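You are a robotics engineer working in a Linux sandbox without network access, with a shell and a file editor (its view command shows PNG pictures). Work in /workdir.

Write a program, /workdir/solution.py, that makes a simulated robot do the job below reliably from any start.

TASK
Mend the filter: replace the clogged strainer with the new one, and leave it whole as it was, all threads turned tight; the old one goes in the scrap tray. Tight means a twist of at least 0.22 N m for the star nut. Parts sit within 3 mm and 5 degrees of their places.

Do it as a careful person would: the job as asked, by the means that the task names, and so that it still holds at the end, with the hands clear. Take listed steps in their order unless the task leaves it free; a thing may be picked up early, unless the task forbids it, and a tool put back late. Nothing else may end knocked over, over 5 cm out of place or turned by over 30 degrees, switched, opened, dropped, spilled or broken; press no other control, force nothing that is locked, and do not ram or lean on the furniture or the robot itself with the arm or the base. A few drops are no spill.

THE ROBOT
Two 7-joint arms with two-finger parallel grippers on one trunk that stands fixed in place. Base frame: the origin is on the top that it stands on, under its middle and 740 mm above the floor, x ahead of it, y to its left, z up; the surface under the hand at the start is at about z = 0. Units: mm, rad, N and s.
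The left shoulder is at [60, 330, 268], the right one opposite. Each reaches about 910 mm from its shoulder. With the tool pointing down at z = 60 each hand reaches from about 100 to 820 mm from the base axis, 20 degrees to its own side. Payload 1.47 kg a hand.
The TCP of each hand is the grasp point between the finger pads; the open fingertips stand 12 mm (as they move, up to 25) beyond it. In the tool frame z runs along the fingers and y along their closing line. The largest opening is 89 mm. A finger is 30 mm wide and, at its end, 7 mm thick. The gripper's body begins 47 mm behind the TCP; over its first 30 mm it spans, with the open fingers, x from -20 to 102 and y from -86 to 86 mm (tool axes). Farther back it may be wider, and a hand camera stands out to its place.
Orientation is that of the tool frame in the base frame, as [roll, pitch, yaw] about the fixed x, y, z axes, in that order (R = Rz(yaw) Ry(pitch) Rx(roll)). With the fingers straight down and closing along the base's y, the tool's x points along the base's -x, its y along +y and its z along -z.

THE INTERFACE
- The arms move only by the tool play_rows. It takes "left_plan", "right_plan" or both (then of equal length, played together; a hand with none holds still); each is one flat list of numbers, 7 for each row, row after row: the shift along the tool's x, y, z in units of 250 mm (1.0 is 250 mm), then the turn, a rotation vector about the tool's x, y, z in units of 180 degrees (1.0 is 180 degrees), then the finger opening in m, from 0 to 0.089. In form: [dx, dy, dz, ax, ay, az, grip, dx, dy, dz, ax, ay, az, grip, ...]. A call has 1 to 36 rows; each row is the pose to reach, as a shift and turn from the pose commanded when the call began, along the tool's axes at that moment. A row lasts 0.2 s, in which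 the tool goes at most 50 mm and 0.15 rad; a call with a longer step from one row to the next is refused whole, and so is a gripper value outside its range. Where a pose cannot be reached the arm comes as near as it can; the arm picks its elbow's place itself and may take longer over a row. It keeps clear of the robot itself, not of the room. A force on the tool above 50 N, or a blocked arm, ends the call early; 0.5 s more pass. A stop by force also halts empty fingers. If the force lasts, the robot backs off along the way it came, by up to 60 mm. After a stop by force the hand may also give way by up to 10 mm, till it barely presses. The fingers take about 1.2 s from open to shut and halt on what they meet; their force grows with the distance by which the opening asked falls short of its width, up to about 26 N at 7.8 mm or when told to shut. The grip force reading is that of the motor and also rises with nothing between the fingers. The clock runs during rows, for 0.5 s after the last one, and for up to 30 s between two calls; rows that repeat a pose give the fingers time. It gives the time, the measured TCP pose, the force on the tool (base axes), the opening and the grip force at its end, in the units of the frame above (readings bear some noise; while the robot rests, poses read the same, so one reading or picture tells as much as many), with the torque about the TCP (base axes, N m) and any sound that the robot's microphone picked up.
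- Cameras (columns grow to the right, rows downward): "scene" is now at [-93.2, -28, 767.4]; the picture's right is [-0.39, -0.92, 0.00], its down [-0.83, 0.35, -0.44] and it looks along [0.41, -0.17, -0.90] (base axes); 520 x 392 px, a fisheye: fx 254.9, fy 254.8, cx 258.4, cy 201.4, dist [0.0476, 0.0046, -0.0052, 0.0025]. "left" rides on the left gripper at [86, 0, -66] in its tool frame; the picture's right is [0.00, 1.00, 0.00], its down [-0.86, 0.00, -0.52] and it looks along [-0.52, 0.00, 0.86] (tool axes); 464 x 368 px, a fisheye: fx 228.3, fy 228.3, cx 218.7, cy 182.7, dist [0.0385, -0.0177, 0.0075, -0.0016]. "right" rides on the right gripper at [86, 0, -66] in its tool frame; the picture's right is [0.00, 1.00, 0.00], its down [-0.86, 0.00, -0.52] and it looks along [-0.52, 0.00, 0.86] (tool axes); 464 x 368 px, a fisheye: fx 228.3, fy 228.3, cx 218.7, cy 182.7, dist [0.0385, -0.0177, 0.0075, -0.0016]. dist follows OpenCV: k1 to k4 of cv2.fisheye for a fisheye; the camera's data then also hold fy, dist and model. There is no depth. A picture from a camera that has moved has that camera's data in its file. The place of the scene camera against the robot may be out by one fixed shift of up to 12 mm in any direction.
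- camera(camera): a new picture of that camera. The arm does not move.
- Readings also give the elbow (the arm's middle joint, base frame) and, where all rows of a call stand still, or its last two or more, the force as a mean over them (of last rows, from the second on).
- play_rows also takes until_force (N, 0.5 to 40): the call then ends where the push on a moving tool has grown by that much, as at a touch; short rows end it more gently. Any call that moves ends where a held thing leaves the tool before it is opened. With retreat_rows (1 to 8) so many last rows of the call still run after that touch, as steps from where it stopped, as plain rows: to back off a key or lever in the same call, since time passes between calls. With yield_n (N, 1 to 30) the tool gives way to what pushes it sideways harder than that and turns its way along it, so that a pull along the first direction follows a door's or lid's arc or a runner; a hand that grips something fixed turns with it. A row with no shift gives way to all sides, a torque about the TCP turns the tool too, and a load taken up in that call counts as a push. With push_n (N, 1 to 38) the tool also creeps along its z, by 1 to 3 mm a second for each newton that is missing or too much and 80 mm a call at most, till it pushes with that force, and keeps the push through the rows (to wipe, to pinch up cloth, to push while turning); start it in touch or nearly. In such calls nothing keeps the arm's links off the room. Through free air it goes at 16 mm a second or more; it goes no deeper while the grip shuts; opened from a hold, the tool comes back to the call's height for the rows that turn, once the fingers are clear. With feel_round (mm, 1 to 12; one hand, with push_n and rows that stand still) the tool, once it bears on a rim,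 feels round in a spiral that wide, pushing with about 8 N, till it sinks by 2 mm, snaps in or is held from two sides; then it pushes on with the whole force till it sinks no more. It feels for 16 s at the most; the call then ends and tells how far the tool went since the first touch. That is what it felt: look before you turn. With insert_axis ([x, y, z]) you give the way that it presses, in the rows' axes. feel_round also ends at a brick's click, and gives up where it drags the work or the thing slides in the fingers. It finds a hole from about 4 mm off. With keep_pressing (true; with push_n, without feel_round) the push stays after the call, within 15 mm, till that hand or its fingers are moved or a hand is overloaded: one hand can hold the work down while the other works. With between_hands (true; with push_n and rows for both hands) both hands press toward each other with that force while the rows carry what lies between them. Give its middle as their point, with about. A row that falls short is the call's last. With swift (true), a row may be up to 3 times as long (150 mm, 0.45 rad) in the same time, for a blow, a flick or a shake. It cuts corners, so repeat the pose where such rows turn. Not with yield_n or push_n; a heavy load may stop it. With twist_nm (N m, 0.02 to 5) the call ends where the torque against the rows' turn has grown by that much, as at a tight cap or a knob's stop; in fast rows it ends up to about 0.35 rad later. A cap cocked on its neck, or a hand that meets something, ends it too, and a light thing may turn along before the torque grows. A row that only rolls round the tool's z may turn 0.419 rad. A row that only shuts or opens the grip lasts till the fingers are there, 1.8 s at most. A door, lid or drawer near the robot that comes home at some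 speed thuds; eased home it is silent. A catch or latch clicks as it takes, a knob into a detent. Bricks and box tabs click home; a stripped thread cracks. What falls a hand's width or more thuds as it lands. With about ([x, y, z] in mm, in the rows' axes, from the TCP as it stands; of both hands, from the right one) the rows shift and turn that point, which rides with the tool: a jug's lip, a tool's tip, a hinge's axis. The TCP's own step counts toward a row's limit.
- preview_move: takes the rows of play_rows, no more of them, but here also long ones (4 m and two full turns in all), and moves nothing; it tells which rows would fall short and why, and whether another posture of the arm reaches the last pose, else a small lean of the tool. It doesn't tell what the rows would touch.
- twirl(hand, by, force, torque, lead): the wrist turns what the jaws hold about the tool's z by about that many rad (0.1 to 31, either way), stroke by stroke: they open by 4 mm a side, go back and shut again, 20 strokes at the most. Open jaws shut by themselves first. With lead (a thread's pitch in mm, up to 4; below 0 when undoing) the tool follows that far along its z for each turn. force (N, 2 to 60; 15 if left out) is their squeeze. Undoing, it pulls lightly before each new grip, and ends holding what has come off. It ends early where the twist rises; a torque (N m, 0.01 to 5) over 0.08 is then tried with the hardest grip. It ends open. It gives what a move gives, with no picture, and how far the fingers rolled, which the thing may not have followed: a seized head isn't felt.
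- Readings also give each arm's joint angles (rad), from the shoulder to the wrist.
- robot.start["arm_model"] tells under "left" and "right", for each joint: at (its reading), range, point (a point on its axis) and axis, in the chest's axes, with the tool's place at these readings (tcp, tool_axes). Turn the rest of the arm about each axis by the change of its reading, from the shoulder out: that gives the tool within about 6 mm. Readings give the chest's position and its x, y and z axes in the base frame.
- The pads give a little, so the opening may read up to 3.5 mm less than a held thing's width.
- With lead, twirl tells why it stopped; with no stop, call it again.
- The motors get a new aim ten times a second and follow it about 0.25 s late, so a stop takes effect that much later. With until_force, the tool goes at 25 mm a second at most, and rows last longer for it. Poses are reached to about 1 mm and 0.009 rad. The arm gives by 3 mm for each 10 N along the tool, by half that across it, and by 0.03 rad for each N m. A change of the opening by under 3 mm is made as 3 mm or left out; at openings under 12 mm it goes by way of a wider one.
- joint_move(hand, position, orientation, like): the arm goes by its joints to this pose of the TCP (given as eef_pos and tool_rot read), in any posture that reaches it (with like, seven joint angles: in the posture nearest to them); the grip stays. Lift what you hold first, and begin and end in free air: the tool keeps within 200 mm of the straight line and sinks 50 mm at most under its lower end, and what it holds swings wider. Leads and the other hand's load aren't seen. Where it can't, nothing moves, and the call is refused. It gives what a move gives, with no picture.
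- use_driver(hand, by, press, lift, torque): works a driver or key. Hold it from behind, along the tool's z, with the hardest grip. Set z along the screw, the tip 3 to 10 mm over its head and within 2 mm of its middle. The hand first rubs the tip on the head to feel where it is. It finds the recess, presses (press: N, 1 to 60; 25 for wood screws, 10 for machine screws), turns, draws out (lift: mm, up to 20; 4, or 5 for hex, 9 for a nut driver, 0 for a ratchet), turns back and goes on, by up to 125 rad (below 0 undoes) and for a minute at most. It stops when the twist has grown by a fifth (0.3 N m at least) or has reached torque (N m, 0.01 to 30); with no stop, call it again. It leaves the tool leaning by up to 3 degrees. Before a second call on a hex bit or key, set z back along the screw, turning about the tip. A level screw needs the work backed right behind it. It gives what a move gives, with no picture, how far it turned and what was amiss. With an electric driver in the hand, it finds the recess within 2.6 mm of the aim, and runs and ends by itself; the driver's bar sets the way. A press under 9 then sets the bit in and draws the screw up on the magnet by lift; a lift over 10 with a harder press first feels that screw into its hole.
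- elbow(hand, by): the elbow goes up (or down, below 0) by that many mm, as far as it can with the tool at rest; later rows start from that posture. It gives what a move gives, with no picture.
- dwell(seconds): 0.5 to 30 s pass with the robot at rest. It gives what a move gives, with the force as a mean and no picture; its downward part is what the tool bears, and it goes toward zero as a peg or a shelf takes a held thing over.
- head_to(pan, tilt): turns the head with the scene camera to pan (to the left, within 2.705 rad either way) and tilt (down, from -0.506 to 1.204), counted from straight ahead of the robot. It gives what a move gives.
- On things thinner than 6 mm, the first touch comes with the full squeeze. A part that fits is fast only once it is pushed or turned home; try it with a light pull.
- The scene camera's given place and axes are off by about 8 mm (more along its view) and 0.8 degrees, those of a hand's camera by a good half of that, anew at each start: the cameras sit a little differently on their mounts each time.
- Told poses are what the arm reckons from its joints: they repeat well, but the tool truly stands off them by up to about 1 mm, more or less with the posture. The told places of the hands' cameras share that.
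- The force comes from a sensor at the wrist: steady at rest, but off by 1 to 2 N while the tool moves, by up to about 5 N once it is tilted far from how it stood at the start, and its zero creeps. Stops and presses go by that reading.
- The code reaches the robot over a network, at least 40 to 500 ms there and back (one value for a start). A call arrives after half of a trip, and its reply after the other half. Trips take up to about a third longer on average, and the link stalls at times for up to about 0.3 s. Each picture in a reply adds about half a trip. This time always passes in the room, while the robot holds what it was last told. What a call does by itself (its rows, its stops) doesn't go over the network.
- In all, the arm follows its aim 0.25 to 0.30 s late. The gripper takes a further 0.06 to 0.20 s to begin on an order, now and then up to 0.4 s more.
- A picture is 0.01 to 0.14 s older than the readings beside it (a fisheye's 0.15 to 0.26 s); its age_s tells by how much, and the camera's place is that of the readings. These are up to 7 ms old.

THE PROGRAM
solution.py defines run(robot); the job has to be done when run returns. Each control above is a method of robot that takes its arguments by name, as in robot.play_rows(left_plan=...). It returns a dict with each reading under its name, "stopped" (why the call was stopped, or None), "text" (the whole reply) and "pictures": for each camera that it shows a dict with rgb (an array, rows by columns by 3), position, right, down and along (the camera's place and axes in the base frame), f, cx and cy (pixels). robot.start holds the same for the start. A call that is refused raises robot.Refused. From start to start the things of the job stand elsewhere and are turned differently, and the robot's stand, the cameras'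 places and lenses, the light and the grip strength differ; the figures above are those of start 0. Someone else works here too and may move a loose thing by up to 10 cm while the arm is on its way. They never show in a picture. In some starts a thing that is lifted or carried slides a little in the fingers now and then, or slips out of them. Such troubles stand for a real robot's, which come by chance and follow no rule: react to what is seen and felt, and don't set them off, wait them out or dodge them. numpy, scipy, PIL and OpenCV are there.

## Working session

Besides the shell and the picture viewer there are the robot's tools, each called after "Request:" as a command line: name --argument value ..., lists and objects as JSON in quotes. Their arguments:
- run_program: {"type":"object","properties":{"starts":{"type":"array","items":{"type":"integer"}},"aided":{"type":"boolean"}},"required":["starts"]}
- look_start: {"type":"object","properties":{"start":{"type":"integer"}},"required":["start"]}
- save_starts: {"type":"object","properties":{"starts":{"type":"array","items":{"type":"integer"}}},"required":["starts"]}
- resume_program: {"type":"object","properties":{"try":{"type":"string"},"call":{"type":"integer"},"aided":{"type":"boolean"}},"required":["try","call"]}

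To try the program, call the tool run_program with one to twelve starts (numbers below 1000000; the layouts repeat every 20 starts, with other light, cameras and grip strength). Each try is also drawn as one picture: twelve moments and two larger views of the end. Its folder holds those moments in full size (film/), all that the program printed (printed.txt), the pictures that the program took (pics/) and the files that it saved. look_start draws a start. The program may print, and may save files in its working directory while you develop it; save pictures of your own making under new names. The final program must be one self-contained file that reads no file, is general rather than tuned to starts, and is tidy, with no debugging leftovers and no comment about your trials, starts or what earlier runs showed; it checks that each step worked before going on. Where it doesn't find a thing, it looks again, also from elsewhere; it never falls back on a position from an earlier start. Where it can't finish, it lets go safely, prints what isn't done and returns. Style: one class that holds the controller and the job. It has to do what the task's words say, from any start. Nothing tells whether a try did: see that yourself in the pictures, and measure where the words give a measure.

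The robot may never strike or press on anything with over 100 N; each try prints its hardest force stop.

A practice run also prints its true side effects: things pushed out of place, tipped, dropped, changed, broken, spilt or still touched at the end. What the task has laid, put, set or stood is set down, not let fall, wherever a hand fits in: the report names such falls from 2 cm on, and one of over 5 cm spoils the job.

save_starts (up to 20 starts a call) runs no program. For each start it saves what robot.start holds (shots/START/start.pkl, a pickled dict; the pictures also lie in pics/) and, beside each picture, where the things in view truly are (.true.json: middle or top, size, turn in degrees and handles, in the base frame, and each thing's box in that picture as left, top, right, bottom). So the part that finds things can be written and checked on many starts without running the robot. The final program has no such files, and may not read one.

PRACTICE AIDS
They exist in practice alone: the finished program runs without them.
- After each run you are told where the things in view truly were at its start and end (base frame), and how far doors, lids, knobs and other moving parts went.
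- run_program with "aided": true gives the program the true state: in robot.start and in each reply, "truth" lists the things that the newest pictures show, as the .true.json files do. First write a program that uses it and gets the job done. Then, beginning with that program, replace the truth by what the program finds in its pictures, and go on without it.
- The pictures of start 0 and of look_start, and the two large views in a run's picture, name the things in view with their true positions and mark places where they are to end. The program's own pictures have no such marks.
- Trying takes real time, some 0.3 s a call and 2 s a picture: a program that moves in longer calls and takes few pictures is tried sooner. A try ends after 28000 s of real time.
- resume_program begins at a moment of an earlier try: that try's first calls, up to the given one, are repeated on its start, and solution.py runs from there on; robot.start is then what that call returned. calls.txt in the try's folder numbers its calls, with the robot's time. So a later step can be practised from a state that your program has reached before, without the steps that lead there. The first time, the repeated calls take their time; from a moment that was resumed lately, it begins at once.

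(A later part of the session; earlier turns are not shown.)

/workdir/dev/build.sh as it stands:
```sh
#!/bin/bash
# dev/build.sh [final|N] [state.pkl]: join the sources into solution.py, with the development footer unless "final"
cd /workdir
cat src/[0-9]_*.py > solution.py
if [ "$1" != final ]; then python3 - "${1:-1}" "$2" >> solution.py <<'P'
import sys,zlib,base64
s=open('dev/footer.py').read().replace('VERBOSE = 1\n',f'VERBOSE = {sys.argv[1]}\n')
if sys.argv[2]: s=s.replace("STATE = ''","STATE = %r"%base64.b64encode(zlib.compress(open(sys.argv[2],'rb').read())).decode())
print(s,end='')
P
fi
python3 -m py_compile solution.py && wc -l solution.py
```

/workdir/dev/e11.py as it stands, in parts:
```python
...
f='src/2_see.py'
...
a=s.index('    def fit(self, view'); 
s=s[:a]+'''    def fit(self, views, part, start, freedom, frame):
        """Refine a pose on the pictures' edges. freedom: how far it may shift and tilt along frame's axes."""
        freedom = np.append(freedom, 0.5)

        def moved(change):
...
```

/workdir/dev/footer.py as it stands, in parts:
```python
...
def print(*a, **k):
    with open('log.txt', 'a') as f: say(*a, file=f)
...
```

```bash
cd /workdir && sed -n 420,800p solution.py
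```

```text
        return view.middle + view.focal * q[..., :2] * (angle * np.polyval(view.lens, angle ** 2) / radius)[..., None]

    @staticmethod
    def sample(image, pixels):
        """The image at these pixels, and zero outside it."""
        flat = pixels.reshape(-1, 2).astype(np.float32)
        padded = np.resize(flat, (len(flat) // 1024 + 1, 1024, 2))
        values = cv2.remap(image, padded, None, cv2.INTER_LINEAR).reshape((-1,) + image.shape[2:])
        return values[:len(flat)].reshape(pixels.shape[:-1] + image.shape[2:])

    @staticmethod
    def ring(radius, level, count=12):
        angle = np.arange(count) * 2 * np.pi / count
        return np.stack([radius * np.cos(angle), radius * np.sin(angle), np.full(count, float(level))], 1)

    @staticmethod
    def pose(place, turn=(0, 0, 0)):
        """Poses from places and rotation vectors, one or many of either."""
        place, turn = np.broadcast_arrays(np.asarray(place, float), np.asarray(turn, float))
        pose = np.tile(np.eye(4), place.shape[:-1] + (1, 1))
        pose[..., :3, :3] = Rotation.from_rotvec(turn.reshape(-1, 3).copy()).as_matrix().reshape(place.shape + (3,))
        pose[..., :3, 3] = place
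        return pose

    @staticmethod
    def carry(pose, points):
        return points @ np.swapaxes(pose[..., :3, :3], -1, -2) + pose[..., None, :3, 3]

    @staticmethod
    def grid(*axes):
        return np.stack(np.meshgrid(*axes, indexing='ij'), -1).reshape(-1, len(axes)).astype(float)

    def outline(self, view, part, poses, stride=1):
        """Points of a part's rims and walls at each pose, with their pixels, normals, colour changes and visibility."""
        shape = PARTS[part]
        eye = np.einsum('ni,nij->nj', view.centre - poses[:, :3, 3], poses[:, :3, :3])
        pieces = []
        for radius, level, lobes, face, side, cue in shape.rims:
            angle = np.linspace(0, 2 * np.pi, 48 if radius > 12 else 20, endpoint=False)[::stride]
            points, ahead = (np.stack([np.cos(a), np.sin(a), 0 * a], 1) * (radius + lobes * np.cos(6 * a))[:, None]
                             + [0, 0, level] for a in (angle, angle + 0.01))
            outward = np.cross(ahead - points, [0, 0, 1])
            outward /= np.linalg.norm(outward, axis=1, keepdims=True)
            sight = eye[:, None] - points
            sight /= np.linalg.norm(sight, axis=2, keepdims=True)
            seen = (face * sight[..., 2] > 0.2) | (side & ((outward * sight).sum(2) > 0.12))
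            pieces.append((points, ahead, outward, np.tile(cue, (len(angle), 1)), seen[..., None]))
        for way in (1, -1) if shape.wall else ():
            radius, top, bottom = shape.wall
            distance = np.hypot(eye[:, 0], eye[:, 1]) + 1e-9
            angle = np.arctan2(eye[:, 1], eye[:, 0]) + way * np.arccos(np.minimum(radius / distance, 1))
            outward = np.stack([np.cos(angle), np.sin(angle), 0 * angle], 1)[:, None]
            points = radius * outward + np.linspace(top, bottom, 10)[::stride, None] * [0, 0, 1]
            pieces.append((points, points + [0, 0, 0.2], outward, ANY, (distance > 2 * radius)[:, None, None]))
        points, ahead, outward, cues, seen = (
            np.concatenate(column, 1) for column in zip(*(np.broadcast_arrays(*piece) for piece in pieces)))
        pixels, tangent = (self.project(view, self.carry(poses, p)) for p in (points, ahead))
        normals = (tangent - pixels)[..., ::-1] * [1, -1]
        normals /= np.hypot(normals[..., :1], normals[..., 1:]) + 1e-9
        return points, pixels, normals, outward, cues, seen[..., 0]

    @staticmethod
    def stance(pose):
        return int(np.sign(pose[2, 2])) if abs(pose[2, 2]) > 0.7 else LYING

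    def colour_match(self, view, shape, poses):
        """How well the colours suit each of these poses, which all rest the same way. A lying one has its x up."""
        stance, total = self.stance(poses[0]), 0
        for colour, weight, radius, level in shape.marks[stance]:
            points = self.ring(radius, level)
            if stance == LYING:
                points = points[[3, 9] if radius > shape.radius else [-1, 0, 1]]
            total += weight * self.sample(view.colours[colour], self.project(view, self.carry(poses, points))).mean(-1)
        return total

    def edge_match(self, view, part, poses, blur=0):
        """How well the picture's edges run along the outline at each pose."""
        _, pixels, normals, *_, seen = self.outline(view, part, poses, 2)
        grain = self.sample(cv2.GaussianBlur(view.grain, (0, 0), blur) if blur else view.grain, pixels)
        nx, ny = normals[..., 0], normals[..., 1]
        agreement = grain[..., 0] * (nx * nx - ny * ny) + grain[..., 1] * 2 * nx * ny
        return (agreement * seen).sum(1) / np.maximum(seen.sum(1), 1)

    def nearest_edges(self, view, part, pose, reach):
        """The visible outline points, and how far along its normal and how strong the edge near each one is."""
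        *columns, seen = self.outline(view, part, pose[None])
        points, pixels, normals, outward, cues = (column[seen] for column in columns)
        beyond = self.project(view, self.carry(pose, points + outward)) - pixels
        normals *= np.sign((normals * beyond).sum(1, keepdims=True))
        steps = np.arange(-reach - 1, reach + 1.1, 0.5)
        line = pixels[:, None] + normals[:, None] * steps[:, None]
        profile = sum(self.sample(view.rgb, line + k * normals[:, None, ::-1] * [1, -1]) for k in (-1, 0, 1)) / 3
        slope = (profile[:, 2:] - profile[:, :-2]) / (profile.mean((1, 2), keepdims=True) + 20)
        strength = np.where(cues.any(1)[:, None], (slope * cues[:, None]).sum(2), np.linalg.norm(slope, axis=2))
        before, here, after = strength[:, :-2], strength[:, 1:-1], strength[:, 2:]
        peaks = here * (here >= before) * (here > after) * np.exp(-0.5 * (steps[2:-2] / reach) ** 2)
        best = np.arange(len(points)), peaks.argmax(1)
        shift = 0.25 * (after - before)[best] / np.maximum((2 * here - before - after)[best], 1e-6)
        offsets = steps[2:-2][best[1]] + np.clip(shift, -0.25, 0.25)
        return Record(points=points, pixels=pixels, normals=normals, offsets=offsets,
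                      weights=self.ramp(peaks[best], 0.015, 0.07))

    def fit(self, views, part, start, freedom, frame):
        """Refine a pose on the pictures' edges. freedom: how far it may shift and tilt along frame's axes."""
        freedom = np.append(freedom, 0.5)

        def moved(change):
            change = change * freedom
            pose = start.copy()
            pose[:3, :3] = (Rotation.from_rotvec(frame[:, :2] @ change[3:5]).as_matrix() @ start[:3, :3]
                            @ Rotation.from_rotvec([0, 0, change[5] * (part == 'nut')]).as_matrix())
            pose[:3, 3] += frame @ change[:3]
            return pose

        def misses(change):
            return np.concatenate([
                ((self.project(view, self.carry(moved(change), edge.points)) - edge.pixels) * edge.normals).sum(1)
                - edge.offsets for view, edge in zip(views, edges)])

        change = np.zeros(6)
        for reach in (4, 3, 2, 2, 1.5):
            edges = [self.nearest_edges(view, part, moved(change), reach) for view in views]
            miss, weights, step = misses(change), np.concatenate([edge.weights for edge in edges]), np.zeros(6)
            slopes = np.stack([misses(change + 1e-3 * unit) - miss for unit in np.eye(6)], 1) / 1e-3
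            for _ in range(5):
                weighted = slopes.T * weights / (1 + ((miss + slopes @ step) / (0.3 * reach)) ** 2)
                step = -np.linalg.solve(weighted @ slopes + np.eye(6), weighted @ miss + change)
            change += step
        return self.judged(views, part, moved(change))

    def judged(self, views, part, pose):
        """A pose with the share of its outline that is seen and its colour match; of several views, the second best."""
        fits = []
        for view in views:
            edges = self.nearest_edges(view, part, pose, 2.5)
            share = (edges.weights * (abs(edges.offsets) < 1)).sum() / max(len(edges.weights), 1)
            colour = self.colour_match(view, PARTS[part], pose[None])[0]
            fits.append(Record(pose=pose, share=share, colour=colour, score=share + 0.5 * min(colour, 0.8)))
        return sorted(fits, key=lambda fit: fit.score)[-2:][0]

    def best_pose(self, view, part, poses, freedom, frame=None, starts=3):
        """The best fit near any of the poses."""
        colour = self.colour_match(view, PARTS[part], poses)
        keep = np.argsort(-colour)[:1500 if part != 'nut' else 300]
        poses, colour = poses[keep], colour[keep]
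        if part == 'nut':
            spins = self.pose(0, np.outer(np.arange(-2, 3), [0, 0, np.pi / 15]))
            poses, colour = (poses[:, None] @ spins).reshape(-1, 4, 4), np.repeat(colour, len(spins))
        fits = [self.fit([view], part, start, freedom, start[:3, :3] if frame is None else frame)
                for start in self.apart(poses, 0.5 * colour + self.edge_match(view, part, poses), 4, starts)]
        return max(fits, key=lambda fit: fit.score)

    @staticmethod
    def apart(poses, scores, distance, count=3):
        """The best few poses that lie at a distance from each other."""
        best = []
        for _ in range(count):
            best.append(poses[scores.argmax()])
            scores = scores - 10 * (np.linalg.norm(poses[:, :3, 3] - best[-1][:3, 3], axis=1) < distance)
        return best

    # ---------------------------------------------------------------- finding things

    def look(self, camera):
        self.rest()
        return self.view(self.robot.camera(camera=camera)['pictures'][camera], camera)

    def around(self, place, reach, step):
        span = np.arange(-reach, reach + 0.1, step)
        return self.pose(np.asarray(place) + self.grid(span, span, [0]))

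    def find_filter(self, scene):
        """Find the filter in the scene, then make sure of it and of each hand's camera from close by."""
        poses = self.pose(self.grid(np.arange(120, 460, 4), np.arange(-400, 400, 4), [PARTS['nut'].seat]))
        score = self.colour_match(scene, FILTER, poses)
        for _ in range(3):
            rough = poses[score.argmax(), :3, 3]
            score[np.linalg.norm(poses[:, :3, 3] - rough, axis=1) < 60] = -1
            self.main = 'left' if rough[1] > -40 else 'right'
            other = self.other(self.main)
            self.axis = {self.main: rough[:2]}
            self.bare[:] = False
            self.note_bench(scene)
            self.note_fixtures()
            views = self.calibrate(self.main, rough)
            if views:
                self.axis[other] = self.axis[self.main]
                views += self.calibrate(other, np.append(self.axis[other], rough[2]))
                axes = np.array([scene.picture[key] for key in ('right', 'down', 'along')])
                self.mount['scene'] = np.append(axes @ np.append(self.axis[self.main] - rough[:2], 0), np.zeros(3))
                self.bare[:] = False
                for view in views + [scene, self.look('scene')]:
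                    self.note_bench(self.mounted(view, self.mount[view.camera]))
                self.note_fixtures()
                return True
        return False

    def calibrate(self, hand, top):
        """Look at the nut from several sides, and solve for the filter's axis and the error of the camera's mount."""
        views, pixels = [], []
        spread = np.array([6, 6, 6, 0.012, 0.012, 0.012, 30, 30])
        guess = np.array([0, 0, 0, 0, 0, 0, *top[:2]], float)
        solved = guess

        def misses(trial):
            centre = np.append(trial[6:], top[2])
            off = [self.project(self.mounted(view, trial[:6]), centre) - pixel for view, pixel in zip(views, pixels)]
            return np.append(np.ravel(off) / 0.5, (trial - guess) / spread)

        for ahead, aside, height, yaw in ((0, 0, 110, 0), (0, 60, 60, 0), (50, -60, 45, 0), (0, 0, 32, 0),
                                          (0, 0, 40, 1.6), (0, 0, 100, 3.1), (0, 0, 35, 3.1)):
            centre = np.append(solved[6:], top[2])
            aim = self.facing(hand, centre + [ahead, aside, height]) + [0, 0, 0, SIDE[hand] * yaw, 0, 0]
            aim[2] -= min(self.clearance(aim, self.hull(hand), self.relief(10)) - 5, 0)
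            if not self.reaches(hand, aim):
                continue
            self.travel(hand, aim, WIDE)
            view = self.mounted(self.look(hand), solved[:6])
            found = self.best_pose(view, 'nut', self.around(centre, 20 if views else 45, 1), (10, 10, 6, 0.01, 0.01))
            if found.share > 0.45 and found.colour > 0.3:
                views.append(view)
                pixels.append(self.project(view, found.pose[:3, 3]))
                solved = least_squares(misses, solved, x_scale=spread, loss='soft_l1', f_scale=2).x
        if len(views) < 5 or np.median(abs(misses(solved)[:-8])) > 2:
            return []
        self.mount[hand], self.axis[hand] = solved[:6], solved[6:]
        return views

    def find_tray(self, view):
        """Note the red tray's middle and axes, if the view shows enough of it."""
        x, y = np.arange(0, 700, 2), np.arange(-650, 650, 2)
        red = self.sample(view.colours['red'], self.project(view, self.grid(x, y, [25]))).reshape(len(x), -1) > 0.5
        solid = cv2.morphologyEx(cv2.medianBlur(red.astype(np.uint8), 5), cv2.MORPH_OPEN, np.ones((11, 11), np.uint8))
        count, labels = cv2.connectedComponents(solid)
        for label in range(1, count):
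            rows, columns = np.nonzero(labels == label)
            outline = cv2.convexHull(np.column_stack([x[rows], y[columns]]).astype(np.float32))
            middle, size, angle = cv2.minAreaRect(outline)
            if 110 < min(size) and max(size) < 190 and cv2.contourArea(outline) > 0.75 * size[0] * size[1]:
                angle = np.radians(angle + 90 * (size[0] > size[1]))
                self.tray = Record(middle=np.array(middle), across=np.array([np.cos(angle), np.sin(angle)]))
                return True
        return False

    def tray_depth(self, x, y):
        """How far places lie inside the tray's outer edge."""
        (cos, sin), x, y = self.tray.across, x - self.tray.middle[0], y - self.tray.middle[1]
        return np.minimum(65 - abs(x * cos + y * sin), 75 - abs(y * cos - x * sin))

    def middle(self, part, pose):
        return pose[..., :3, 3] - pose[..., :3, 2] * PARTS[part].height / 2

    def centred(self, part, middles, headings, tilt):
        """The poses of a part at each of the middles, tilted so far with its foot toward each of the headings."""
        turns = Rotation.from_euler('ZY', self.grid(headings, [-tilt])).as_rotvec()
        poses = self.pose(np.reshape(middles, (-1, 1, 3))) @ self.pose(0, turns)
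        return poses.reshape(-1, 4, 4) @ self.pose([0, 0, PARTS[part].height / 2])

    @staticmethod
    def level(part, stance):
        """The height of the middle of a part that rests on the bench."""
        return PARTS[part].radius if stance == LYING else PARTS[part].height / 2

    def where(self, part):
        """'filter', 'tray' or 'bench' for a part that is known to rest there properly, else None."""
        pose, shape = self.places.get(part), PARTS[part]
        if pose is None:
            return None
        middle = self.middle(part, pose)
        if self.tray is not None and self.tray_depth(*middle[:2]) > 12:
            return 'tray'
        if pose[2, 2] < np.cos(0.06):
            return None
        over_seat = pose[2, 3] - shape.seat
        if np.linalg.norm(middle[:2] - self.axis[self.main]) < 3.5 and -2 < over_seat < (9.5 if part == 'nut' else 2):
            return 'filter'
        return 'bench' if abs(pose[2, 3] - shape.height) < 2 else None

    @staticmethod
    def freedom(pose):
        return ON_END if abs(pose[2, 2]) > 0.995 else ON_SIDE if abs(pose[2, 2]) < 0.1 else ASKEW

    def refit(self, view, part, pose, quick=False):
        """The best fit of a resting part near a pose, which may have had its ends the wrong way round."""
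        freedom, fits = self.freedom(pose), []
        tilt = np.arccos(np.round(pose[2, 2]) if freedom is ON_END else pose[2, 2])
        swings = np.zeros(1) if freedom is ON_END else 0.07 * np.arange(-3, 4)
        headings = np.arctan2(-pose[1, 2], -pose[0, 2]) + swings
        middles = self.middle(part, pose) + self.grid(*[np.arange(-3, 4, 1.5) if quick else np.arange(-6, 7)] * 2, [0])
        for flip in (0, np.pi) if INVERTED in PARTS[part].marks else (0,):
            poses = self.centred(part, middles, headings + flip, abs(flip - tilt))
            fits.append(self.best_pose(view, part, poses, freedom, starts=1 if quick else 3))
        return fits[0] if fits[0].score > fits[-1].score - 0.05 else fits[-1]

    @staticmethod
    def convincing(fit):
        return fit.share > 0.45 and fit.score > 0.65

    def in_sight(self, view, points):
        """Which points lie near a hand's camera, in its picture and not behind the wide open gripper."""
        eye, ends = (self.carry(np.linalg.inv(view.tool), p) for p in (view.centre[None], points))
        depths = (self.boxes(WIDE)[2:, :, None] - eye) / (ends - eye + 1e-9)
        enters, leaves = depths.min(1).max(-1), depths.max(1).min(-1)
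        framed = (abs(self.project(view, points) - view.middle) < view.middle - 10).all(1)
        return framed & (np.linalg.norm(ends - eye, axis=1) < 480) & ~((0 < enters) & (enters < leaves)).any(0)

    def occupied(self, views, points):
        """The points in sight of the last view that no view shows against the bench or tray and no known part fills."""
        for view in views[::-1]:
            ground = cv2.erode(view.colours['ground'], np.ones((3, 3) if view is views[-1] else (7, 7), np.uint8))
            points = points[self.sample(ground, self.project(view, points)) < 0.7]
        for part, pose in self.places.items():
            points = points[np.linalg.norm(points[:, None] - self.spine(part, pose), axis=2).min(1) > 25]
        return points[self.in_sight(views[-1], points)]

    def candidates(self, views, part, stance):
        """A few rough poses on the bench, apart from each other, that suit the colours and edges in the last view."""
        view, shape, step = views[-1], PARTS[part], 3 if stance != LYING or part == 'nut' else 4
        level = self.level(part, stance) + stance * shape.core
        cores = self.grid(np.arange(-90, 700, step), np.arange(-640, 640, step), [level])
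        cores[:, 2] += TRAY_FLOOR * (self.tray_depth(*cores.T[:2]) > 0)
        cores = self.occupied(views, cores[self.fixtures[self.cell(cores)] < 60])
        beside = self.project(view, cores[:, None] + self.ring(shape.radius + 12, 0))
        cores = cores[self.sample(view.colours['ground'], beside).mean(1) > 0.2]
        if not len(cores):
            return []
        headings = np.arange(24) * np.pi / 12 if stance == LYING else [0]
        poses = self.centred(part, cores, headings, (1 - stance) * np.pi / 2) @ self.pose([0, 0, -shape.core])
        middles = self.middle(part, poses)
        was_free = self.fixtures < 40 if part == 'new' else self.bare[..., 0] & (self.fixtures == 0)
        poses = poses[was_free[self.cell(middles)] | (self.tray_depth(*middles.T[:2]) > 0)]
        if not len(poses):
            return []
        seen = np.array([self.in_sight(view, self.middle(part, poses)) for view in views])
        weights = seen / (seen.sum(0) + 0.5)
        colour = sum(weights * [np.minimum(self.colour_match(view, shape, poses), 1) for view in views])
        colour -= (self.fixtures[self.cell(self.spine(part, poses))] > 0).mean(1)
        keep = np.argsort(-colour)[:3000]
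        edges = sum(weights[:, keep] * [self.edge_match(view, part, poses[keep]) for view in views])
        return self.apart(poses[keep], 0.3 * colour[keep] + edges, 15)

    def spot(self, views, part):
        """Fits of a part in the last view, best first: on the rod or on the bench, and any way up."""
        on_rod = np.append(self.axis[self.main], PARTS[part].seat) + self.grid(*[np.arange(-3, 4)] * 2, range(30))
        fits = [self.best_pose(views[-1], part, self.pose(on_rod), (3, 3, 10, 0.03, 0.03))]
        for stance in PARTS[part].marks:
            fits += [self.refit(views[-1], part, pose, True) for pose in self.candidates(views, part, stance)]
        return sorted(filter(self.convincing, fits), key=lambda fit: -fit.score)

    def perched(self, views, part):
        """The likeliest poses of a part that hangs or leans on the rod, bred from random ones."""
        shape, random = PARTS[part], np.random.default_rng(len(views))
        half, reach = shape.height / 2, shape.radius + shape.height / 4
        x, y, z, heading, rise = random.uniform((-reach, -reach, shape.seat - half, -np.pi, -1),
                                                (reach, reach, ROD_TOP + half, np.pi, 1), (100000, 5)).T
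        turns = Rotation.from_euler('ZY', np.column_stack([heading, -np.arccos(rise)])).as_rotvec()
        poses = self.pose(np.column_stack([x, y, z]) + [*self.axis[self.main], 0], turns)
        body = np.vstack([self.ring(shape.radius - 4, level, 6) for level in (half - 3, 3 - half)])
        top = self.pose([0, 0, half])

        def solid(view):
            colour = 0.5 * (part == 'nut') * view.colours['dark'] - view.colours['ground']
            return self.sample(colour, self.project(view, self.carry(poses, body))).mean(1)

        poses = poses[np.argsort(-sum(map(solid, views)))[:3000]]
        for blur, spread in ((3, 5), (3, 4), (2, 3), (2, 2), (1, 1.5), (1, 1)):
            score = sum(solid(view) + self.edge_match(view, part, poses @ top, blur) for view in views)
            best = np.array(self.apart(poses, score, spread, 40))
            changes = random.normal(size=(25, 6)) * spread * [1, 1, 1, 0.03, 0.03, 0.1 * (part == 'nut')]
            changes[0] = 0
            poses = (best[:, None] @ self.pose(changes[:, :3], changes[:, 3:])).reshape(-1, 4, 4)
        ends = best[0] @ self.pose(0, [(0, 0, 0), (np.pi, 0, 0)]) @ top
        return [pose for pose in ends if self.stance(pose) in shape.marks]

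    def borne_out(self, views, part, poses):
        """The best fit near any of the poses that two of the views agree on, if there is one."""
        fits = []
        for pose in poses:
            witnesses = [view for view in views if self.in_sight(view, self.middle(part, pose)[None])[0]]
            if len(witnesses) > 1:
                fits.append(self.fit(witnesses, part, pose, self.freedom(pose), pose[:3, :3]))
```

```bash
cd /workdir && sed -n 800,1100p solution.py
```

```text
                fits.append(self.fit(witnesses, part, pose, self.freedom(pose), pose[:3, :3]))
        fits = [fit for fit in fits if fit.share > 0.55 and fit.colour > 0.3]
        return max(fits, key=lambda fit: fit.score, default=None)

    def watch(self, hand, part):
        """Bring a part's pose up to date. If it isn't where it was, it is taken off the map and the result is False."""
        view = self.look(hand)
        self.note_bench(view)
        found = self.refit(view, part, self.forget(part))
        if self.convincing(found):
            self.places[part] = found.pose
        return part in self.places

    def forget(self, part):
        """Take a part off the map, and return the pose that it had there."""
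        if part in self.places:
            self.last_seen[part] = self.places[part][:2, 3]
        return self.places.pop(part, None)

    def search(self, part, promising):
        """Look for a part, first where it was last and then all over the bench, and at each find from other sides."""
        axis = self.axis[self.main]
        hint, views, followed = self.last_seen.get(part, axis), [], [axis]
        places = [hint, *self.grid((220, 350, 480, 620), (100, 280, -100, -280)), *self.grid([300], (470, -470))]
        stops = [(place, 0) for place in places if self.fixtures[self.cell(place)] < 100]
        stops += [(place, turn) for place in self.grid([100], (130, -130)) for turn in (0, 2.8)]
        stops += [(axis, turn) for turn in (1.3, 2.6, 3.9, 5.2)]
        stops.sort(key=lambda stop: np.linalg.norm(stop[0] - hint))
        while stops:
            place, turn = stops.pop(0)
            hand = self.hover(place, turn)
            if not hand:
                continue
            views = views[-4:] + [self.look(hand)]
            self.note_bench(views[-1])
            fits = self.spot(views, part)
            found = self.borne_out(views, part, [fit.pose for fit in fits])
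            if not found and place is axis and turn > 2:
                found = self.borne_out(views, part, self.perched(views[-4:], part))
            if found:
                self.places[part] = found.pose
                return True
            for fit in fits[::-1]:
                place = self.middle(part, fit.pose)[:2]
                if fit.share > promising and np.linalg.norm(place - followed, axis=1).min() > 25:
                    followed.append(place)
                    stops[:0] = [(place, turn) for turn in (0.9, 2.2, 3.5)]
        return False

    def hover(self, place, turn):
        """Point a hand's camera at a place from high above, or nearly. Returns that hand, or None if neither can."""
        for hand in SIDE:
            if self.aim[hand][2] < LOOKOUT - 5:
                self.rise(hand, LOOKOUT - self.aim[hand][2], until_force=15)
        for hand in sorted(SIDE, key=lambda hand: abs(self.polar(hand, place)[0] - 380) + 100 * self.is_home(hand)):
            aim = self.facing(hand, (*place, LOOKOUT)) + [0, 0, 0, SIDE[hand] * turn, 0, 0]
            aim[:2] -= 45 * (turn > 0) * np.array([np.cos(aim[3]), np.sin(aim[3])])
            aim[2] -= min(self.clearance(aim, self.hull(hand, WIDE), self.relief(15)) - 10, 0)
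            if self.reaches(hand, aim):
                try:
                    self.travel(hand, aim, WIDE)
                except InterruptedError:
                    if self.readings['stopped']:
                        raise
                return hand
        return None

    def look_at_held(self):
        """Bring the pose of the held part up to date, since it may have slid. Returns the view.

        A picture shows its distance poorly, so it is first taken to have slid only along the fingers.
        """
        held, fits = self.held, []
        view = self.look(held.hand)
        self.check_hold(held.hand)
        for across, tilt in ((0, 0.1), (16, 0.7)):
            tilts = np.arange(-tilt, tilt + 0.01, 0.05)
            changes = self.grid(range(-across, across + 1, 2), [0], range(-16, SLIDE + 1), [0], tilts, [0])
            poses = self.pose(held.pose[:3, 3] + changes[:, :3], changes[:, 3:])
            poses[:, :3, :3] = poses[:, :3, :3] @ held.pose[:3, :3]
            fits.append(self.best_pose(view, held.part, view.tool @ poses, HELD, view.tool[:3, :3]))
            if fits[-1].share > 0.6 and fits[-1].colour > 0.45:
                break
        found = max(fits, key=lambda fit: fit.score)
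        if found.share > 0.45:
            held.pose = np.linalg.inv(view.tool) @ found.pose
        return view
    # ---------------------------------------------------------------- taking and placing

    def in_hand(self, part, pose, aim):
        """A part's pose in the tool's frame. The new strainer's top is whichever end points away from the camera."""
        pose = np.linalg.inv(self.tool(aim)) @ pose
        turned = part == 'new' and pose[0, 2] > 0.7
        return pose @ self.pose([0, 0, -PARTS[part].height], [np.pi, 0, 0]) if turned else pose

    @staticmethod
    def slant(pose):
        """The lean of the tool that makes a part held in this pose stand or lie square on the bench."""
        return (np.arctan2(-pose[0, 2], -pose[2, 2]) + np.pi / 4) % (np.pi / 2) - np.pi / 4

    def free_end(self, pose):
        """How far the top of a part held in this pose stands out from the pads."""
        return ((pose[:3, 3] - self.grid([-15, 15], [0], [-3, 24])) @ pose[:3, 2]).min()

    def can_offer(self, part, pose):
        """Whether the other hand can take a part that is held in this pose by its top."""
        return pose[2, 2] > -0.35 and pose[0, 2] < 0.35 and self.free_end(pose) > 21.5 - PARTS[part].brim

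    def grasps(self, part, preferred, shallow=False):
        """Ways to take a part where it is now, as (cost, hand, aim); those tried in vain cost more.

        The pads close square to its axis. A shallow grasp only pinches it with their tips.
        """
        pose, shape, options = self.places[part], PARTS[part], []
        axis, stance = pose[:3, 2], self.stance(pose)
        levels = {UPRIGHT: [shape.grasp - 12], INVERTED: [12 - shape.height - shape.brim],
                  LYING: [shape.brim - 42, 42 - shape.brim - shape.height, -8, 8 - shape.height]}[stance]
        if shallow and stance == LYING:
            levels = -shape.height * np.array([0.25, 0.5, 0.75])
        for hand in SIDE:
            facing = self.facing(hand, pose[:3, 3])[3]
            yaws = (facing if abs(axis[2]) > 0.99 else np.arctan2(axis[1], axis[0])) + np.arange(-18, 19) * np.pi / 6
            for yaw in yaws[abs(yaws - facing) < 2 * np.pi]:
                across = axis[1] * np.cos(yaw) - axis[0] * np.sin(yaw)
                if not (stance or abs(across) < 0.1 or shallow and part == 'nut'):
                    continue
                banks = [-np.arctan2(across * stance, abs(axis[2]))] if stance else [0, -0.3, 0.3, -0.6, 0.6]
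                for bank, lean, level in self.grid(banks, (0, 0.27, -0.27, 0.55, -0.55), levels):
                    if abs(bank) > 0.31 + 0.3 * shallow:
                        continue
                    aim = np.array([*pose[:3, 3] + level * axis, yaw, lean, bank])
                    along = self.tool(aim)[:3, 2]
                    aim[:3] -= (12 + 10 * shallow) * along + shallow * shape.radius / 2 * (along - along @ axis * axis)
                    aim[2] = max(aim[2], 26.5 + 10 * abs(lean) + (shape.radius + 14) * abs(bank))
                    held = self.in_hand(part, pose, aim)
                    handy = shallow or part == 'old' or self.stance(held) == -UPRIGHT or self.can_offer(part, held)
                    cost = 8 * abs(lean) + 12 * abs(self.slant(held)) + 10 * abs(bank) + 0.6 * abs(yaw - facing)
                    cost += 3 * (hand != preferred) + 12 * (not handy) + 0.03 * abs(level + shape.height / 2)
                    options.append((cost + 4 * self.tries(aim), hand, aim))
        return options

    def tries(self, aim):
        """How often a hand has gone to about this aim since a part was last taken."""
        return sum((abs(aim - tried) < 20 * SCATTER).all() for tried in self.tried)

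    def pick(self, part, preferred):
        """Close in on a part, looking on the way, and lift it. Does nothing more if the part has been moved."""
        shape, first = PARTS[part], self.places[part]
        opening = 2 * shape.radius + 18
        hull = self.hull(preferred, opening)
        hand, aim = self.choose(self.grasps(part, preferred), hull, part, 80, CARRYING)
        cramped = hand is None or len(self.tried) % 2 and self.clearance(aim, hull, self.relief(5, part)) < 0.5
        if cramped and self.where(part) != 'filter' and self.drag_out(part, preferred):
            return
        if hand is None:
            raise InterruptedError(f'no hand can get at the {shape.name}')
        self.tried.append(aim.copy())
        offset = aim[:3] - self.middle(part, first)
        self.travel(hand, aim + 80 * UP, opening)
        for height in (80, 32 - shape.grasp, 0):
            if height < 80 and not self.move(hand, aim + height * UP, 4, until_force=5):
                raise InterruptedError(f'the fingers met something on the way down to the {shape.name}')
            if not self.watch(hand, part) or self.places[part][:3, 2] @ first[:3, 2] < 0.985:
                self.rise(hand, 80 - height)
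                return
            aim[:2] = (self.middle(part, self.places[part]) + offset)[:2]
        seated, place = self.where(part) == 'filter', self.middle(part, self.places[part])[:2]
        if seated and part in ('nut', 'dome'):
            self.seats[part, hand] = place
        self.move(hand, aim)
        if not self.close_on(hand, part):
            raise InterruptedError(f'the fingers did not close on the {shape.name}')
        self.take_hold(hand, part)
        if seated and part == 'nut':
            self.unscrew(hand)
        if np.linalg.norm(place - self.axis[hand]) < 30:
            self.draw_off(hand, part)
        else:
            self.rise(hand, 20, 10)

    def ways_out(self, part, ways):
        """The few of these shifts along the bench that would give a part most room, as (cost, way)."""
        radius, spine = PARTS[part].radius, self.spine(part, self.places[part])
        room = self.room(part)[self.cell(spine + np.linspace(0, ways, 8)[:, :, None])]
        squeeze = (np.minimum(room[0], radius) - room).max((0, 2))
        costs = 4 * squeeze + 0.1 * np.linalg.norm(ways, axis=1) - np.minimum(room[-1], radius + 40).mean(1)
        costs += 0.3 * self.crowding(spine.mean(0) + ways)
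        return [(costs[index], np.append(ways[index], [0, 0, 0])) for index in np.argsort(costs)[:8]]

    def shoves(self, part, way):
        """Ways to put the fingertips behind a part so as to push it along a way, as (cost, hand, aim)."""
        radius, spine = PARTS[part].radius, self.spine(part, self.places[part])
        heading, options = way[:3] / np.linalg.norm(way), []
        tip = spine.mean(0) - (np.ptp(spine @ heading) / 2 + radius + 26) * heading
        tip[2] = min(tip[2], radius)
        yaws = np.arctan2(way[1], way[0]) + np.arange(-18, 19) * np.pi / 6
        for yaw, lean, bank, aside in self.grid(yaws, (0, 0.27, -0.27), (0, 0.3, -0.3), (0, 7, -7)):
            aim = np.array([*tip + aside * np.cross(heading, UP[:3]), yaw, lean, bank])
            aim[:3] -= 24 * self.tool(aim)[:3, 2]
            cost = 8 * abs(lean) + 10 * abs(bank) + 0.5 * abs(aside) + 4 * self.tries(aim)
            options += [(cost + 0.6 * abs(yaw - self.facing(hand, tip)[3]), hand, aim) for hand in SIDE]
        return options

    def drag_out(self, part, preferred):
        """Slide a part that is hemmed in into the open, pinched or shoved. False if no hand can get at it."""
        pose, heights, grasps = self.places[part], self.relief(0, part), self.grasps(part, preferred, True)
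        around = np.vstack([self.ring(length, 0, 24) for length in (35, 70, 105)])
        square = np.vstack([self.ring(length, 0, 4) for length in (120, 200)])
        square = self.carry(self.pose(0, [0, 0, np.arctan2(pose[1, 2], pose[0, 2])]), square)
        plans = [(cost, way, 2 * PARTS[part].radius + 4, grasps, part) for cost, way in self.ways_out(part, around)]
        plans += [(cost, way, 14, self.shoves(part, way), None) for cost, way in self.ways_out(part, square)]
        for _, way, opening, options, without in sorted(plans, key=lambda plan: plan[0]):
            aims, hull = np.reshape([aim for _, _, aim in options], (-1, 6)), self.hull(preferred, opening)
            free = np.min([self.clearance(aims + share * way, hull, heights) for share in np.linspace(0, 1, 8)], 0) > 0
            hand, aim = self.choose([options[index] for index in np.flatnonzero(free)], hull, without, 80)
            if hand:
                break
        else:
            return False
        self.tried.append(aim)
        self.travel(hand, aim + 80 * UP, opening)
        back = np.append(-12 * self.tool(aim)[:3, 2], [0, 0, 0])
        if self.move(hand, aim + back, 4, until_force=4):
            self.move(hand, aim, 2, until_force=3)
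            self.set_grip(hand, 0)
            self.move(hand, self.aim[hand] + way, 4, until_force=8)
            self.set_grip(hand, opening + 4)
        self.move(hand, self.aim[hand] + back, 4)
        self.forget(part)
        self.last_seen[part] = self.actual(hand)[:2]
        return True

    def close_on(self, hand, part):
        """Shut the fingers. True if they then span the part and nothing else."""
        self.set_grip(hand, 0)
        return -5 < self.readings[hand + '_finger_gap'] - 2 * PARTS[part].radius < 1.5

    def take_hold(self, hand, part):
        """Note how the part sits in the fingers while it still rests, which tells its distance and tilt."""
        view, resting = self.look(hand), self.forget(part)
        found = self.refit(view, part, resting)
        if found.share > 0.45 and found.pose[:3, 2] @ resting[:3, 2] > 0.9:
            resting = found.pose
        self.held, self.tried = Record(hand=hand, part=part, pose=self.in_hand(part, resting, self.actual(hand))), []

    def hand_over(self):
        """Turn a part that was picked up lying or upside down: the other hand takes it by its top in mid-air."""
        giver, part = self.held.hand, self.held.part
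        taker, shape = self.other(giver), PARTS[part]
        back = np.array([0, 90 * SIDE[giver], 0, 0, 0, 0])
        self.travel(giver, np.array([*MEETING, SIDE[giver] * 1.5 * np.pi, 0, 0]) + back)
        self.look_at_held()
        pose = self.held.pose
        if not self.can_offer(part, pose):
            return
        offer = np.array([*MEETING, self.aim[giver][3], np.arctan2(pose[0, 2], pose[2, 2]) + np.pi / 2, 0])
        offer[:3] -= self.tool(offer)[:3, :3] @ pose[:3, 3]
        brim = max(shape.brim, 25.5 - self.free_end(pose))
        take = np.array([*MEETING - [0, brim * SIDE[giver], 0], SIDE[taker] * np.pi / 2, -np.pi / 2, 0])
        self.move(giver, offer + back)
        self.follow(taker, take * [1, 1, 1, 1, 0, 1] - back, 2 * shape.radius + 26)
        self.move(taker, take - back)
        self.move(giver, offer, 15)
        self.move(taker, take - back / 2, 15)
        self.move(taker, take, 3, until_force=5)
        taken = self.close_on(taker, part)
        if taken:
            pose = np.linalg.inv(self.tool(self.actual(taker))) @ self.tool(self.actual(giver)) @ pose
            self.held = Record(hand=taker, part=part, pose=pose)
        self.set_grip(giver if taken else taker, 2 * shape.radius + 26)
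        self.move(taker, take - back, 15)
        self.move(giver, offer + back)
        for hand in (giver, taker):
            self.move(hand, self.aim[hand] * [1, 1, 1, 1, 0, 1])
        if not taken:
            self.put('bench')

    def draw_off(self, hand, part):
        """Lift the held part clear of the rod."""
        if not self.rise(hand, ROD_TOP + 14 + PARTS[part].height / 2 - self.held_middle()[2], 5, until_force=10):
            raise InterruptedError(f'the {PARTS[part].name} caught on the rod')

    def carrying(self, middle, yaw):
        """The aim that holds the part square to the bench with its middle at this place."""
        aim = np.array([*middle, yaw, self.slant(self.held.pose), 0])
        aim[:3] -= self.tool(aim)[:3, :3] @ self.middle(self.held.part, self.held.pose)
        return aim

    def held_pose(self):
        return self.tool(self.actual(self.held.hand)) @ self.held.pose

    def held_middle(self):
        return self.middle(self.held.part, self.held_pose())

    def placings(self, middle, best=0):
        """Ways to hold the part at a place, as (cost, hand, aim), with yaws in sixths of a half turn from facing it."""
        hand = self.held.hand
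        yaw = self.facing(hand, middle)[3]
        return [(0.3 * abs(sixths - best), hand, self.carrying(middle, yaw + SIDE[hand] * sixths * np.pi / 6))
                for sixths in range(best - 2, 10)]
```

```bash
cd /workdir && sed -n 1100,1367p solution.py
```

```text
    def parking_spots(self, stance):
        """Roomy places on the bench for the held part, best first, and last of all the place right under it."""
        part = self.held.part
        spots, room = self.grid(MAP_X[::4], MAP_Y[::4]), self.room()[::4, ::4].ravel() - PARTS[part].radius
        cost = np.linalg.norm(spots - self.held_middle()[:2], axis=1)
        cost += 5 * np.maximum((65 if stance == UPRIGHT else 110) - room, 0) + 2 * self.crowding(spots)
        if self.where('old') != 'tray':
            lane = np.linspace(self.axis[self.main], self.tray.middle, 20)
            cost += 2 * np.maximum(70 - np.linalg.norm(spots[:, None] - lane, axis=2).min(1), 0)
        usable = (room > 25) & (spots[:, 0] > 130) & (spots[:, 0] < 450) & (abs(spots[:, 1]) < 450)
        best = [*spots[usable][np.argsort(cost[usable])][:12], self.held_middle()[:2]]
        return [np.append(spot, self.level(part, stance)) for spot in best]

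    def put(self, goal):
        """Take the held part to its goal, or to a free place on the bench if this hold can't get it there."""
        hand, part, stance = self.held.hand, self.held.part, -self.stance(self.held.pose)
        if goal == 'filter' and stance == UPRIGHT and self.seat():
            return
        in_tray = np.append(self.tray.middle, TRAY_FLOOR + self.level(part, stance))
        hull = self.hull(hand, 2 * PARTS[part].radius + 16)
        for spot in [in_tray] * (goal == 'tray') + self.parking_spots(stance):
            _, aim = self.choose(self.placings(spot + [0, 0, 6]), hull, None, 30)
            if aim is not None:
                break
        else:
            raise RuntimeError(f'there is no place to set the {PARTS[part].name} down')
        self.travel(hand, aim + (55 if spot is in_tray else 20) * UP)
        view = self.look_at_held()
        if spot is in_tray and self.find_tray(view) and self.tray_depth(*spot[:2]) < 50:
            return
        self.move(hand, self.carrying(spot + [0, 0, 20], aim[3]), 15)
        self.move(hand, self.carrying(spot + [0, 0, 6], aim[3]), 4, until_force=3)
        self.move(hand, self.carrying(spot - [0, 0, 6], aim[3]), 1.5, until_force=3)
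        self.release(spot[2])

    def seat(self):
        """Lower the held part over the rod and let go once it is home. False if it won't go there in this hold."""
        hand, part = self.held.hand, self.held.part
        shape = PARTS[part]
        home = shape.seat - shape.height / 2 + (8 if part == 'nut' else 0)
        centre = self.seats.get((part, hand), self.axis[hand])
        above = np.append(centre, ROD_TOP + 8 + shape.height / 2)
        _, aim = self.choose(self.placings(above, 3 * (part == 'nut')), self.hull(hand), None, 10)
        if aim is None:
            return False
        self.travel(hand, aim + 6 * UP)
        for tries, offset in enumerate(np.vstack([np.zeros((2, 3)), self.ring(1.5, 0, 4)])):
            self.look_at_held()
            self.move(hand, self.carrying(above + offset, aim[3]), 10)
            self.settle(hand)
            near, deep = (self.carrying(offset + [*centre, z], aim[3]) for z in (min(home + 30, above[2]), home - 3))
            if self.move(hand, near, 4, until_force=4):
                self.move(hand, deep, 1.5, until_force=4)
            if self.held_middle()[2] > home + 1.5:
                self.move(hand, deep, 1.5, until_force=5)
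            self.look_at_held()
            if self.start_thread(hand, tries > 0) if part == 'nut' else self.held_middle()[2] < home + 3:
                self.release(home)
                return True
            self.draw_off(hand, part)
        return False

    def release(self, level):
        """Let go of the part, whose middle is at this level, draw back and look where it has ended."""
        hand, part = self.held.hand, self.held.part
        self.places[part] = self.pose([0, 0, level - self.held_middle()[2]]) @ self.held_pose()
        self.held = None
        self.set_grip(hand, 2 * PARTS[part].radius + 16)
        self.rise(hand, 45, 15)
        self.watch(hand, part)

    def transfer(self, part, goal, preferred=None):
        """Do the next thing that gets a part to its goal, once every part has been seen. True if it is there.

        A part that has fallen into its final place is taken again and set down.
        """
        if not self.held:
            for name in reversed(PARTS):
                if not (name in self.places or self.search(name, 0.6) or self.search(name, 0.5)):
                    raise RuntimeError(f'the {PARTS[name].name} is nowhere to be seen')
            if self.where(part) == goal and (goal == 'bench' or part not in self.slipped):
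                return True
            self.slipped.discard(part)
            self.pick(part, preferred or self.main)
        elif goal != 'tray' and self.can_offer(part, self.held.pose):
            self.hand_over()
        else:
            self.put(goal)
        return False

    def recover(self):
        """After a mishap, get empty hands clear, and trust no loose part to be where it was."""
        self.rest(2)
        for part in list(self.places):
            if not self.held and self.where(part) not in ('filter', 'tray'):
                self.forget(part)
        for hand in SIDE:
            if not (self.is_home(hand) or self.holds(hand)):
                self.set_grip(hand, max(self.grip[hand], 70))
                self.rise(hand, 40, until_force=15)

    # ---------------------------------------------------------------- the thread

    def turn(self, hand, angle, count, lift=0.0, tug=0.0, **limits):
        """Roll the gripped nut by an angle, counter-clockwise from above, following its thread."""
        rows = np.linspace(0, angle, count + 1)[1:, None] * [0, 0, PITCH / (2 * np.pi), 1, 0, 0] + lift * UP
        return self.play(hand, self.aim[hand] + np.vstack([rows] + [rows[-1] + tug * UP] * 4 * (tug > 0)), **limits)

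    def regrip(self, hand, yaw, height):
        """Let go of the nut, roll to a yaw and take it again, nearer to where the rod has been pulling the hand."""
        start, goal = self.aim[hand].copy(), self.aim[hand].copy()
        start[:3] = goal[:3] = *(start + 0.4 * (self.actual(hand) - start))[:2], height
        goal[3] = yaw
        rows = np.linspace(start, goal, int(abs(yaw - start[3]) / 0.4) + 2)
        grips = [self.grip[hand]] + [50] * (len(rows) + 1) + [0] * 3
        self.play(hand, [start, *rows] + [goal] * 4, grips)

    def stroke_yaws(self, hand):
        yaw = self.facing(hand, (*self.axis[hand], 0))[3]
        return sorted((yaw, yaw + SIDE[hand] * STROKE))

    def unscrew(self, hand):
        """Undo the gripped nut stroke by stroke, pulling lightly, till it comes away in the fingers."""
        low, high = self.stroke_yaws(hand)
        height, slack = self.aim[hand][2], self.force(hand)[2]
        for _ in range(16):
            angle = high - self.aim[hand][3]
            self.turn(hand, angle, int(angle / 0.4) + 1, lift=1.0, tug=1.5)
            if slack - self.force(hand)[2] < 3 and self.rise(hand, 6, 1, until_force=4):
                return
            height += PITCH * angle / (2 * np.pi)
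            self.regrip(hand, low, height)
        self.held = None
        raise RuntimeError('the star nut does not come off')

    def start_thread(self, hand, feel):
        """Turn the held nut a little way on, if need be after feeling for the rod. True if it then bears a pull."""
        if feel:
            down = -self.tool(self.aim[hand])[2, :3]
            self.readings = self.robot.play_rows(**self.plan(hand, [self.aim[hand]] * 2, 0), push_n=6, feel_round=4,
                                                 insert_axis=down.tolist())
            self.aim[hand] = self.actual(hand)
            self.check_hold(hand)
        lift = self.carrying(self.held_middle(), self.aim[hand][3])
        yaws = self.aim[hand][3] - np.linspace(0.1, 0.8, 8)
        rows = [self.carrying(self.held_middle() - [0, 0, 1], yaw) + self.aim[hand] - lift for yaw in yaws]
        self.play(hand, rows)
        return not self.rise(hand, 8, 1, until_force=5)

    def wring(self, hand):
        """Turn the snug nut on in small steps till it is well tight or the pads slip. Returns the twist it bore."""
        torques, twist = [0] * 6, 0
        while len(torques) < 50 and twist < TIGHT + 0.16:
            self.turn(hand, -0.03, 1)
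            torques.append(self.readings[hand + '_torque'][2])
            twist = max(twist, np.mean(torques[-6:]))
        return twist

    def tighten(self):
        """Run the nut down the rod and turn it tight. True if it is then seen on its seat."""
        if not self.transfer('nut', 'filter'):
            return False
        hand, shape = self.main, PARTS['nut']
        low, high = self.stroke_yaws(hand)
        height, torques = self.places['nut'][2, 3] + shape.grasp, [0]
        aim = np.array([*self.axis[hand], height, low if hand == 'left' else high, 0, 0])
        self.travel(hand, aim + 36 * UP, 56)
        self.move(hand, aim, 4, until_force=5)
        for _ in range(16):
            self.regrip(hand, high, height)
            if not self.turn(hand, -STROKE, 11, lift=-0.5, twist_nm=0.15):
                self.regrip(hand, high, height)
                torques.append(self.wring(hand))
                if max(torques) > TIGHT + 0.04 or sum(torque > 0.1 for torque in torques) > 2:
                    break
            height = max(height - PITCH * STROKE / (2 * np.pi), shape.seat + shape.grasp)
        self.set_grip(hand, 56)
        self.rise(hand, 45, 15)
        if max(torques) < TIGHT:
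            raise RuntimeError(f'the star nut holds only {max(torques):.2f} N m')
        self.places['nut'][2, 3] = shape.seat
        return self.watch(hand, 'nut') and self.where('nut') == 'filter'

    # ---------------------------------------------------------------- the job

    def survey(self):
        """Find the filter, the tray and the new strainer."""
        for hand in SIDE:
            self.unwind(hand)
        for pan, tilt in ((0.1, 1.1), (-0.3, 1.0), (0.4, 1.0)):
            self.readings = self.robot.head_to(pan=pan, tilt=tilt)
            scene = self.look('scene')
            if self.find_tray(scene) and self.find_filter(scene):
                break
            for hand in SIDE:
                self.withdraw(hand)
        else:
            raise RuntimeError('the filter and the tray were not both found')
        self.find_tray(scene)
        for part in ('nut', 'dome', 'old'):
            self.places[part] = self.pose([*self.axis[self.main], PARTS[part].seat])
        poses = self.pose(self.grid(np.arange(40, 560, 3), np.arange(-500, 500, 3), [PARTS['new'].height]))
        score = self.colour_match(scene, PARTS['new'], poses)
        if score.max() > 0.4:
            self.last_seen['new'] = poses[score.argmax(), :2, 3]
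        return True

    def scrap(self):
        """Get the clogged strainer into the tray. True once a look from afar bears out where the tray is."""
        if not self.transfer('old', 'tray', 'left' if self.tray.middle[1] > 0 else 'right'):
            return False
        for hand in SIDE:
            self.withdraw(hand)
        self.find_tray(self.look('scene'))
        return self.where('old') == 'tray'

    def persist(self, step, *arguments):
        """Go on with a step, recovering from each mishap, till it reports that it is done."""
        shaken = False
        for _ in range(24):
            try:
                if shaken:
                    self.recover()
                    shaken = False
                if step(*arguments):
                    return
            except (InterruptedError, self.robot.Refused) as trouble:
                print(f'Trying again: {trouble}.')
                shaken = True
        raise RuntimeError('the step keeps failing')

    def clear_away(self):
        """Set down whatever is still held, or else take the hands away. True once they are."""
        if self.held:
            self.put('bench')
            return False
        for hand in SIDE:
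            if not self.is_home(hand):
                self.set_grip(hand, max(self.grip[hand], 60))
                self.withdraw(hand)
        return True

    def mend(self):
        """Do the steps in their order and say how far they got. The hands are cleared away in any case."""
        steps = [('find the parts', self.survey),
                 ('take the star nut off', self.transfer, 'nut', 'bench'),
                 ('take the dome off', self.transfer, 'dome', 'bench'),
                 ('scrap the clogged strainer', self.scrap),
                 ('fit the new strainer', self.transfer, 'new', 'filter'),
                 ('put the dome back', self.transfer, 'dome', 'filter'),
                 ('put the star nut back', self.transfer, 'nut', 'filter'),
                 ('tighten the star nut', self.tighten)]
        try:
            while steps:
                self.persist(*steps[0][1:])
                steps.pop(0)
            print('The filter is mended.')
        except RuntimeError as trouble:
            print(f"Gave up because {trouble}. Not done: {', '.join(step[0] for step in steps)}.")
        try:
            self.persist(self.clear_away)
        except RuntimeError as trouble:
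            print(f'The hands are not clear, because {trouble}.')


def run(robot):
    FilterMender(robot).mend()
```

```bash
cd /workdir && tail -c 60 src/3_find.py | od -c | tail -4 && head -3 src/4_job.py && printf '\n' >> src/3_find.py && dev/build.sh final && grep -n -B2 -A2 'taking and placing' solution.py && python3 - <<'P'
import ast,re
s=open('solution.py').read()
t=ast.parse(s)
names=[f.name for c in t.body if isinstance(c,ast.ClassDef) for f in c.body if isinstance(f,ast.FunctionDef)]
print('unused methods:',[n for n in names if len(re.findall(r'\b'+n+r'\b',s))<2])
consts=[x.id for a in t.body if isinstance(a,ast.Assign) for tg in a.targets for x in ast.walk(tg) if isinstance(x,ast.Name)]
print('unused constants:',[n for n in consts if len(re.findall(r'\b'+n+r'\b',s))<2])
print('open/truth:',re.findall(r'\bopen\(|truth|pickle',s))
old=''.join(open(f'old/src_057/{n}').read() for n in sorted(__import__('os').listdir('old/src_057')) if re.match(r'\d_.*\.py$',n))
print('same code as batch 057:',ast.dump(ast.parse(old))==ast.dump(t))
P
cp solution.py old/final_058.py
```

```text
0000020   v   i   e   w   .   t   o   o   l   )       @       f   o   u
0000040   n   d   .   p   o   s   e  \n                                
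0000060   r   e   t   u   r   n       v   i   e   w  \n
0000074
    # ---------------------------------------------------------------- taking and placing

    def in_hand(self, part, pose, aim):
1368 solution.py
886-        return view
887-
888:    # ---------------------------------------------------------------- taking and placing
889-
890-    def in_hand(self, part, pose, aim):
unused methods: ['__init__']
unused constants: []
open/truth: []
same code as batch 057: True
```

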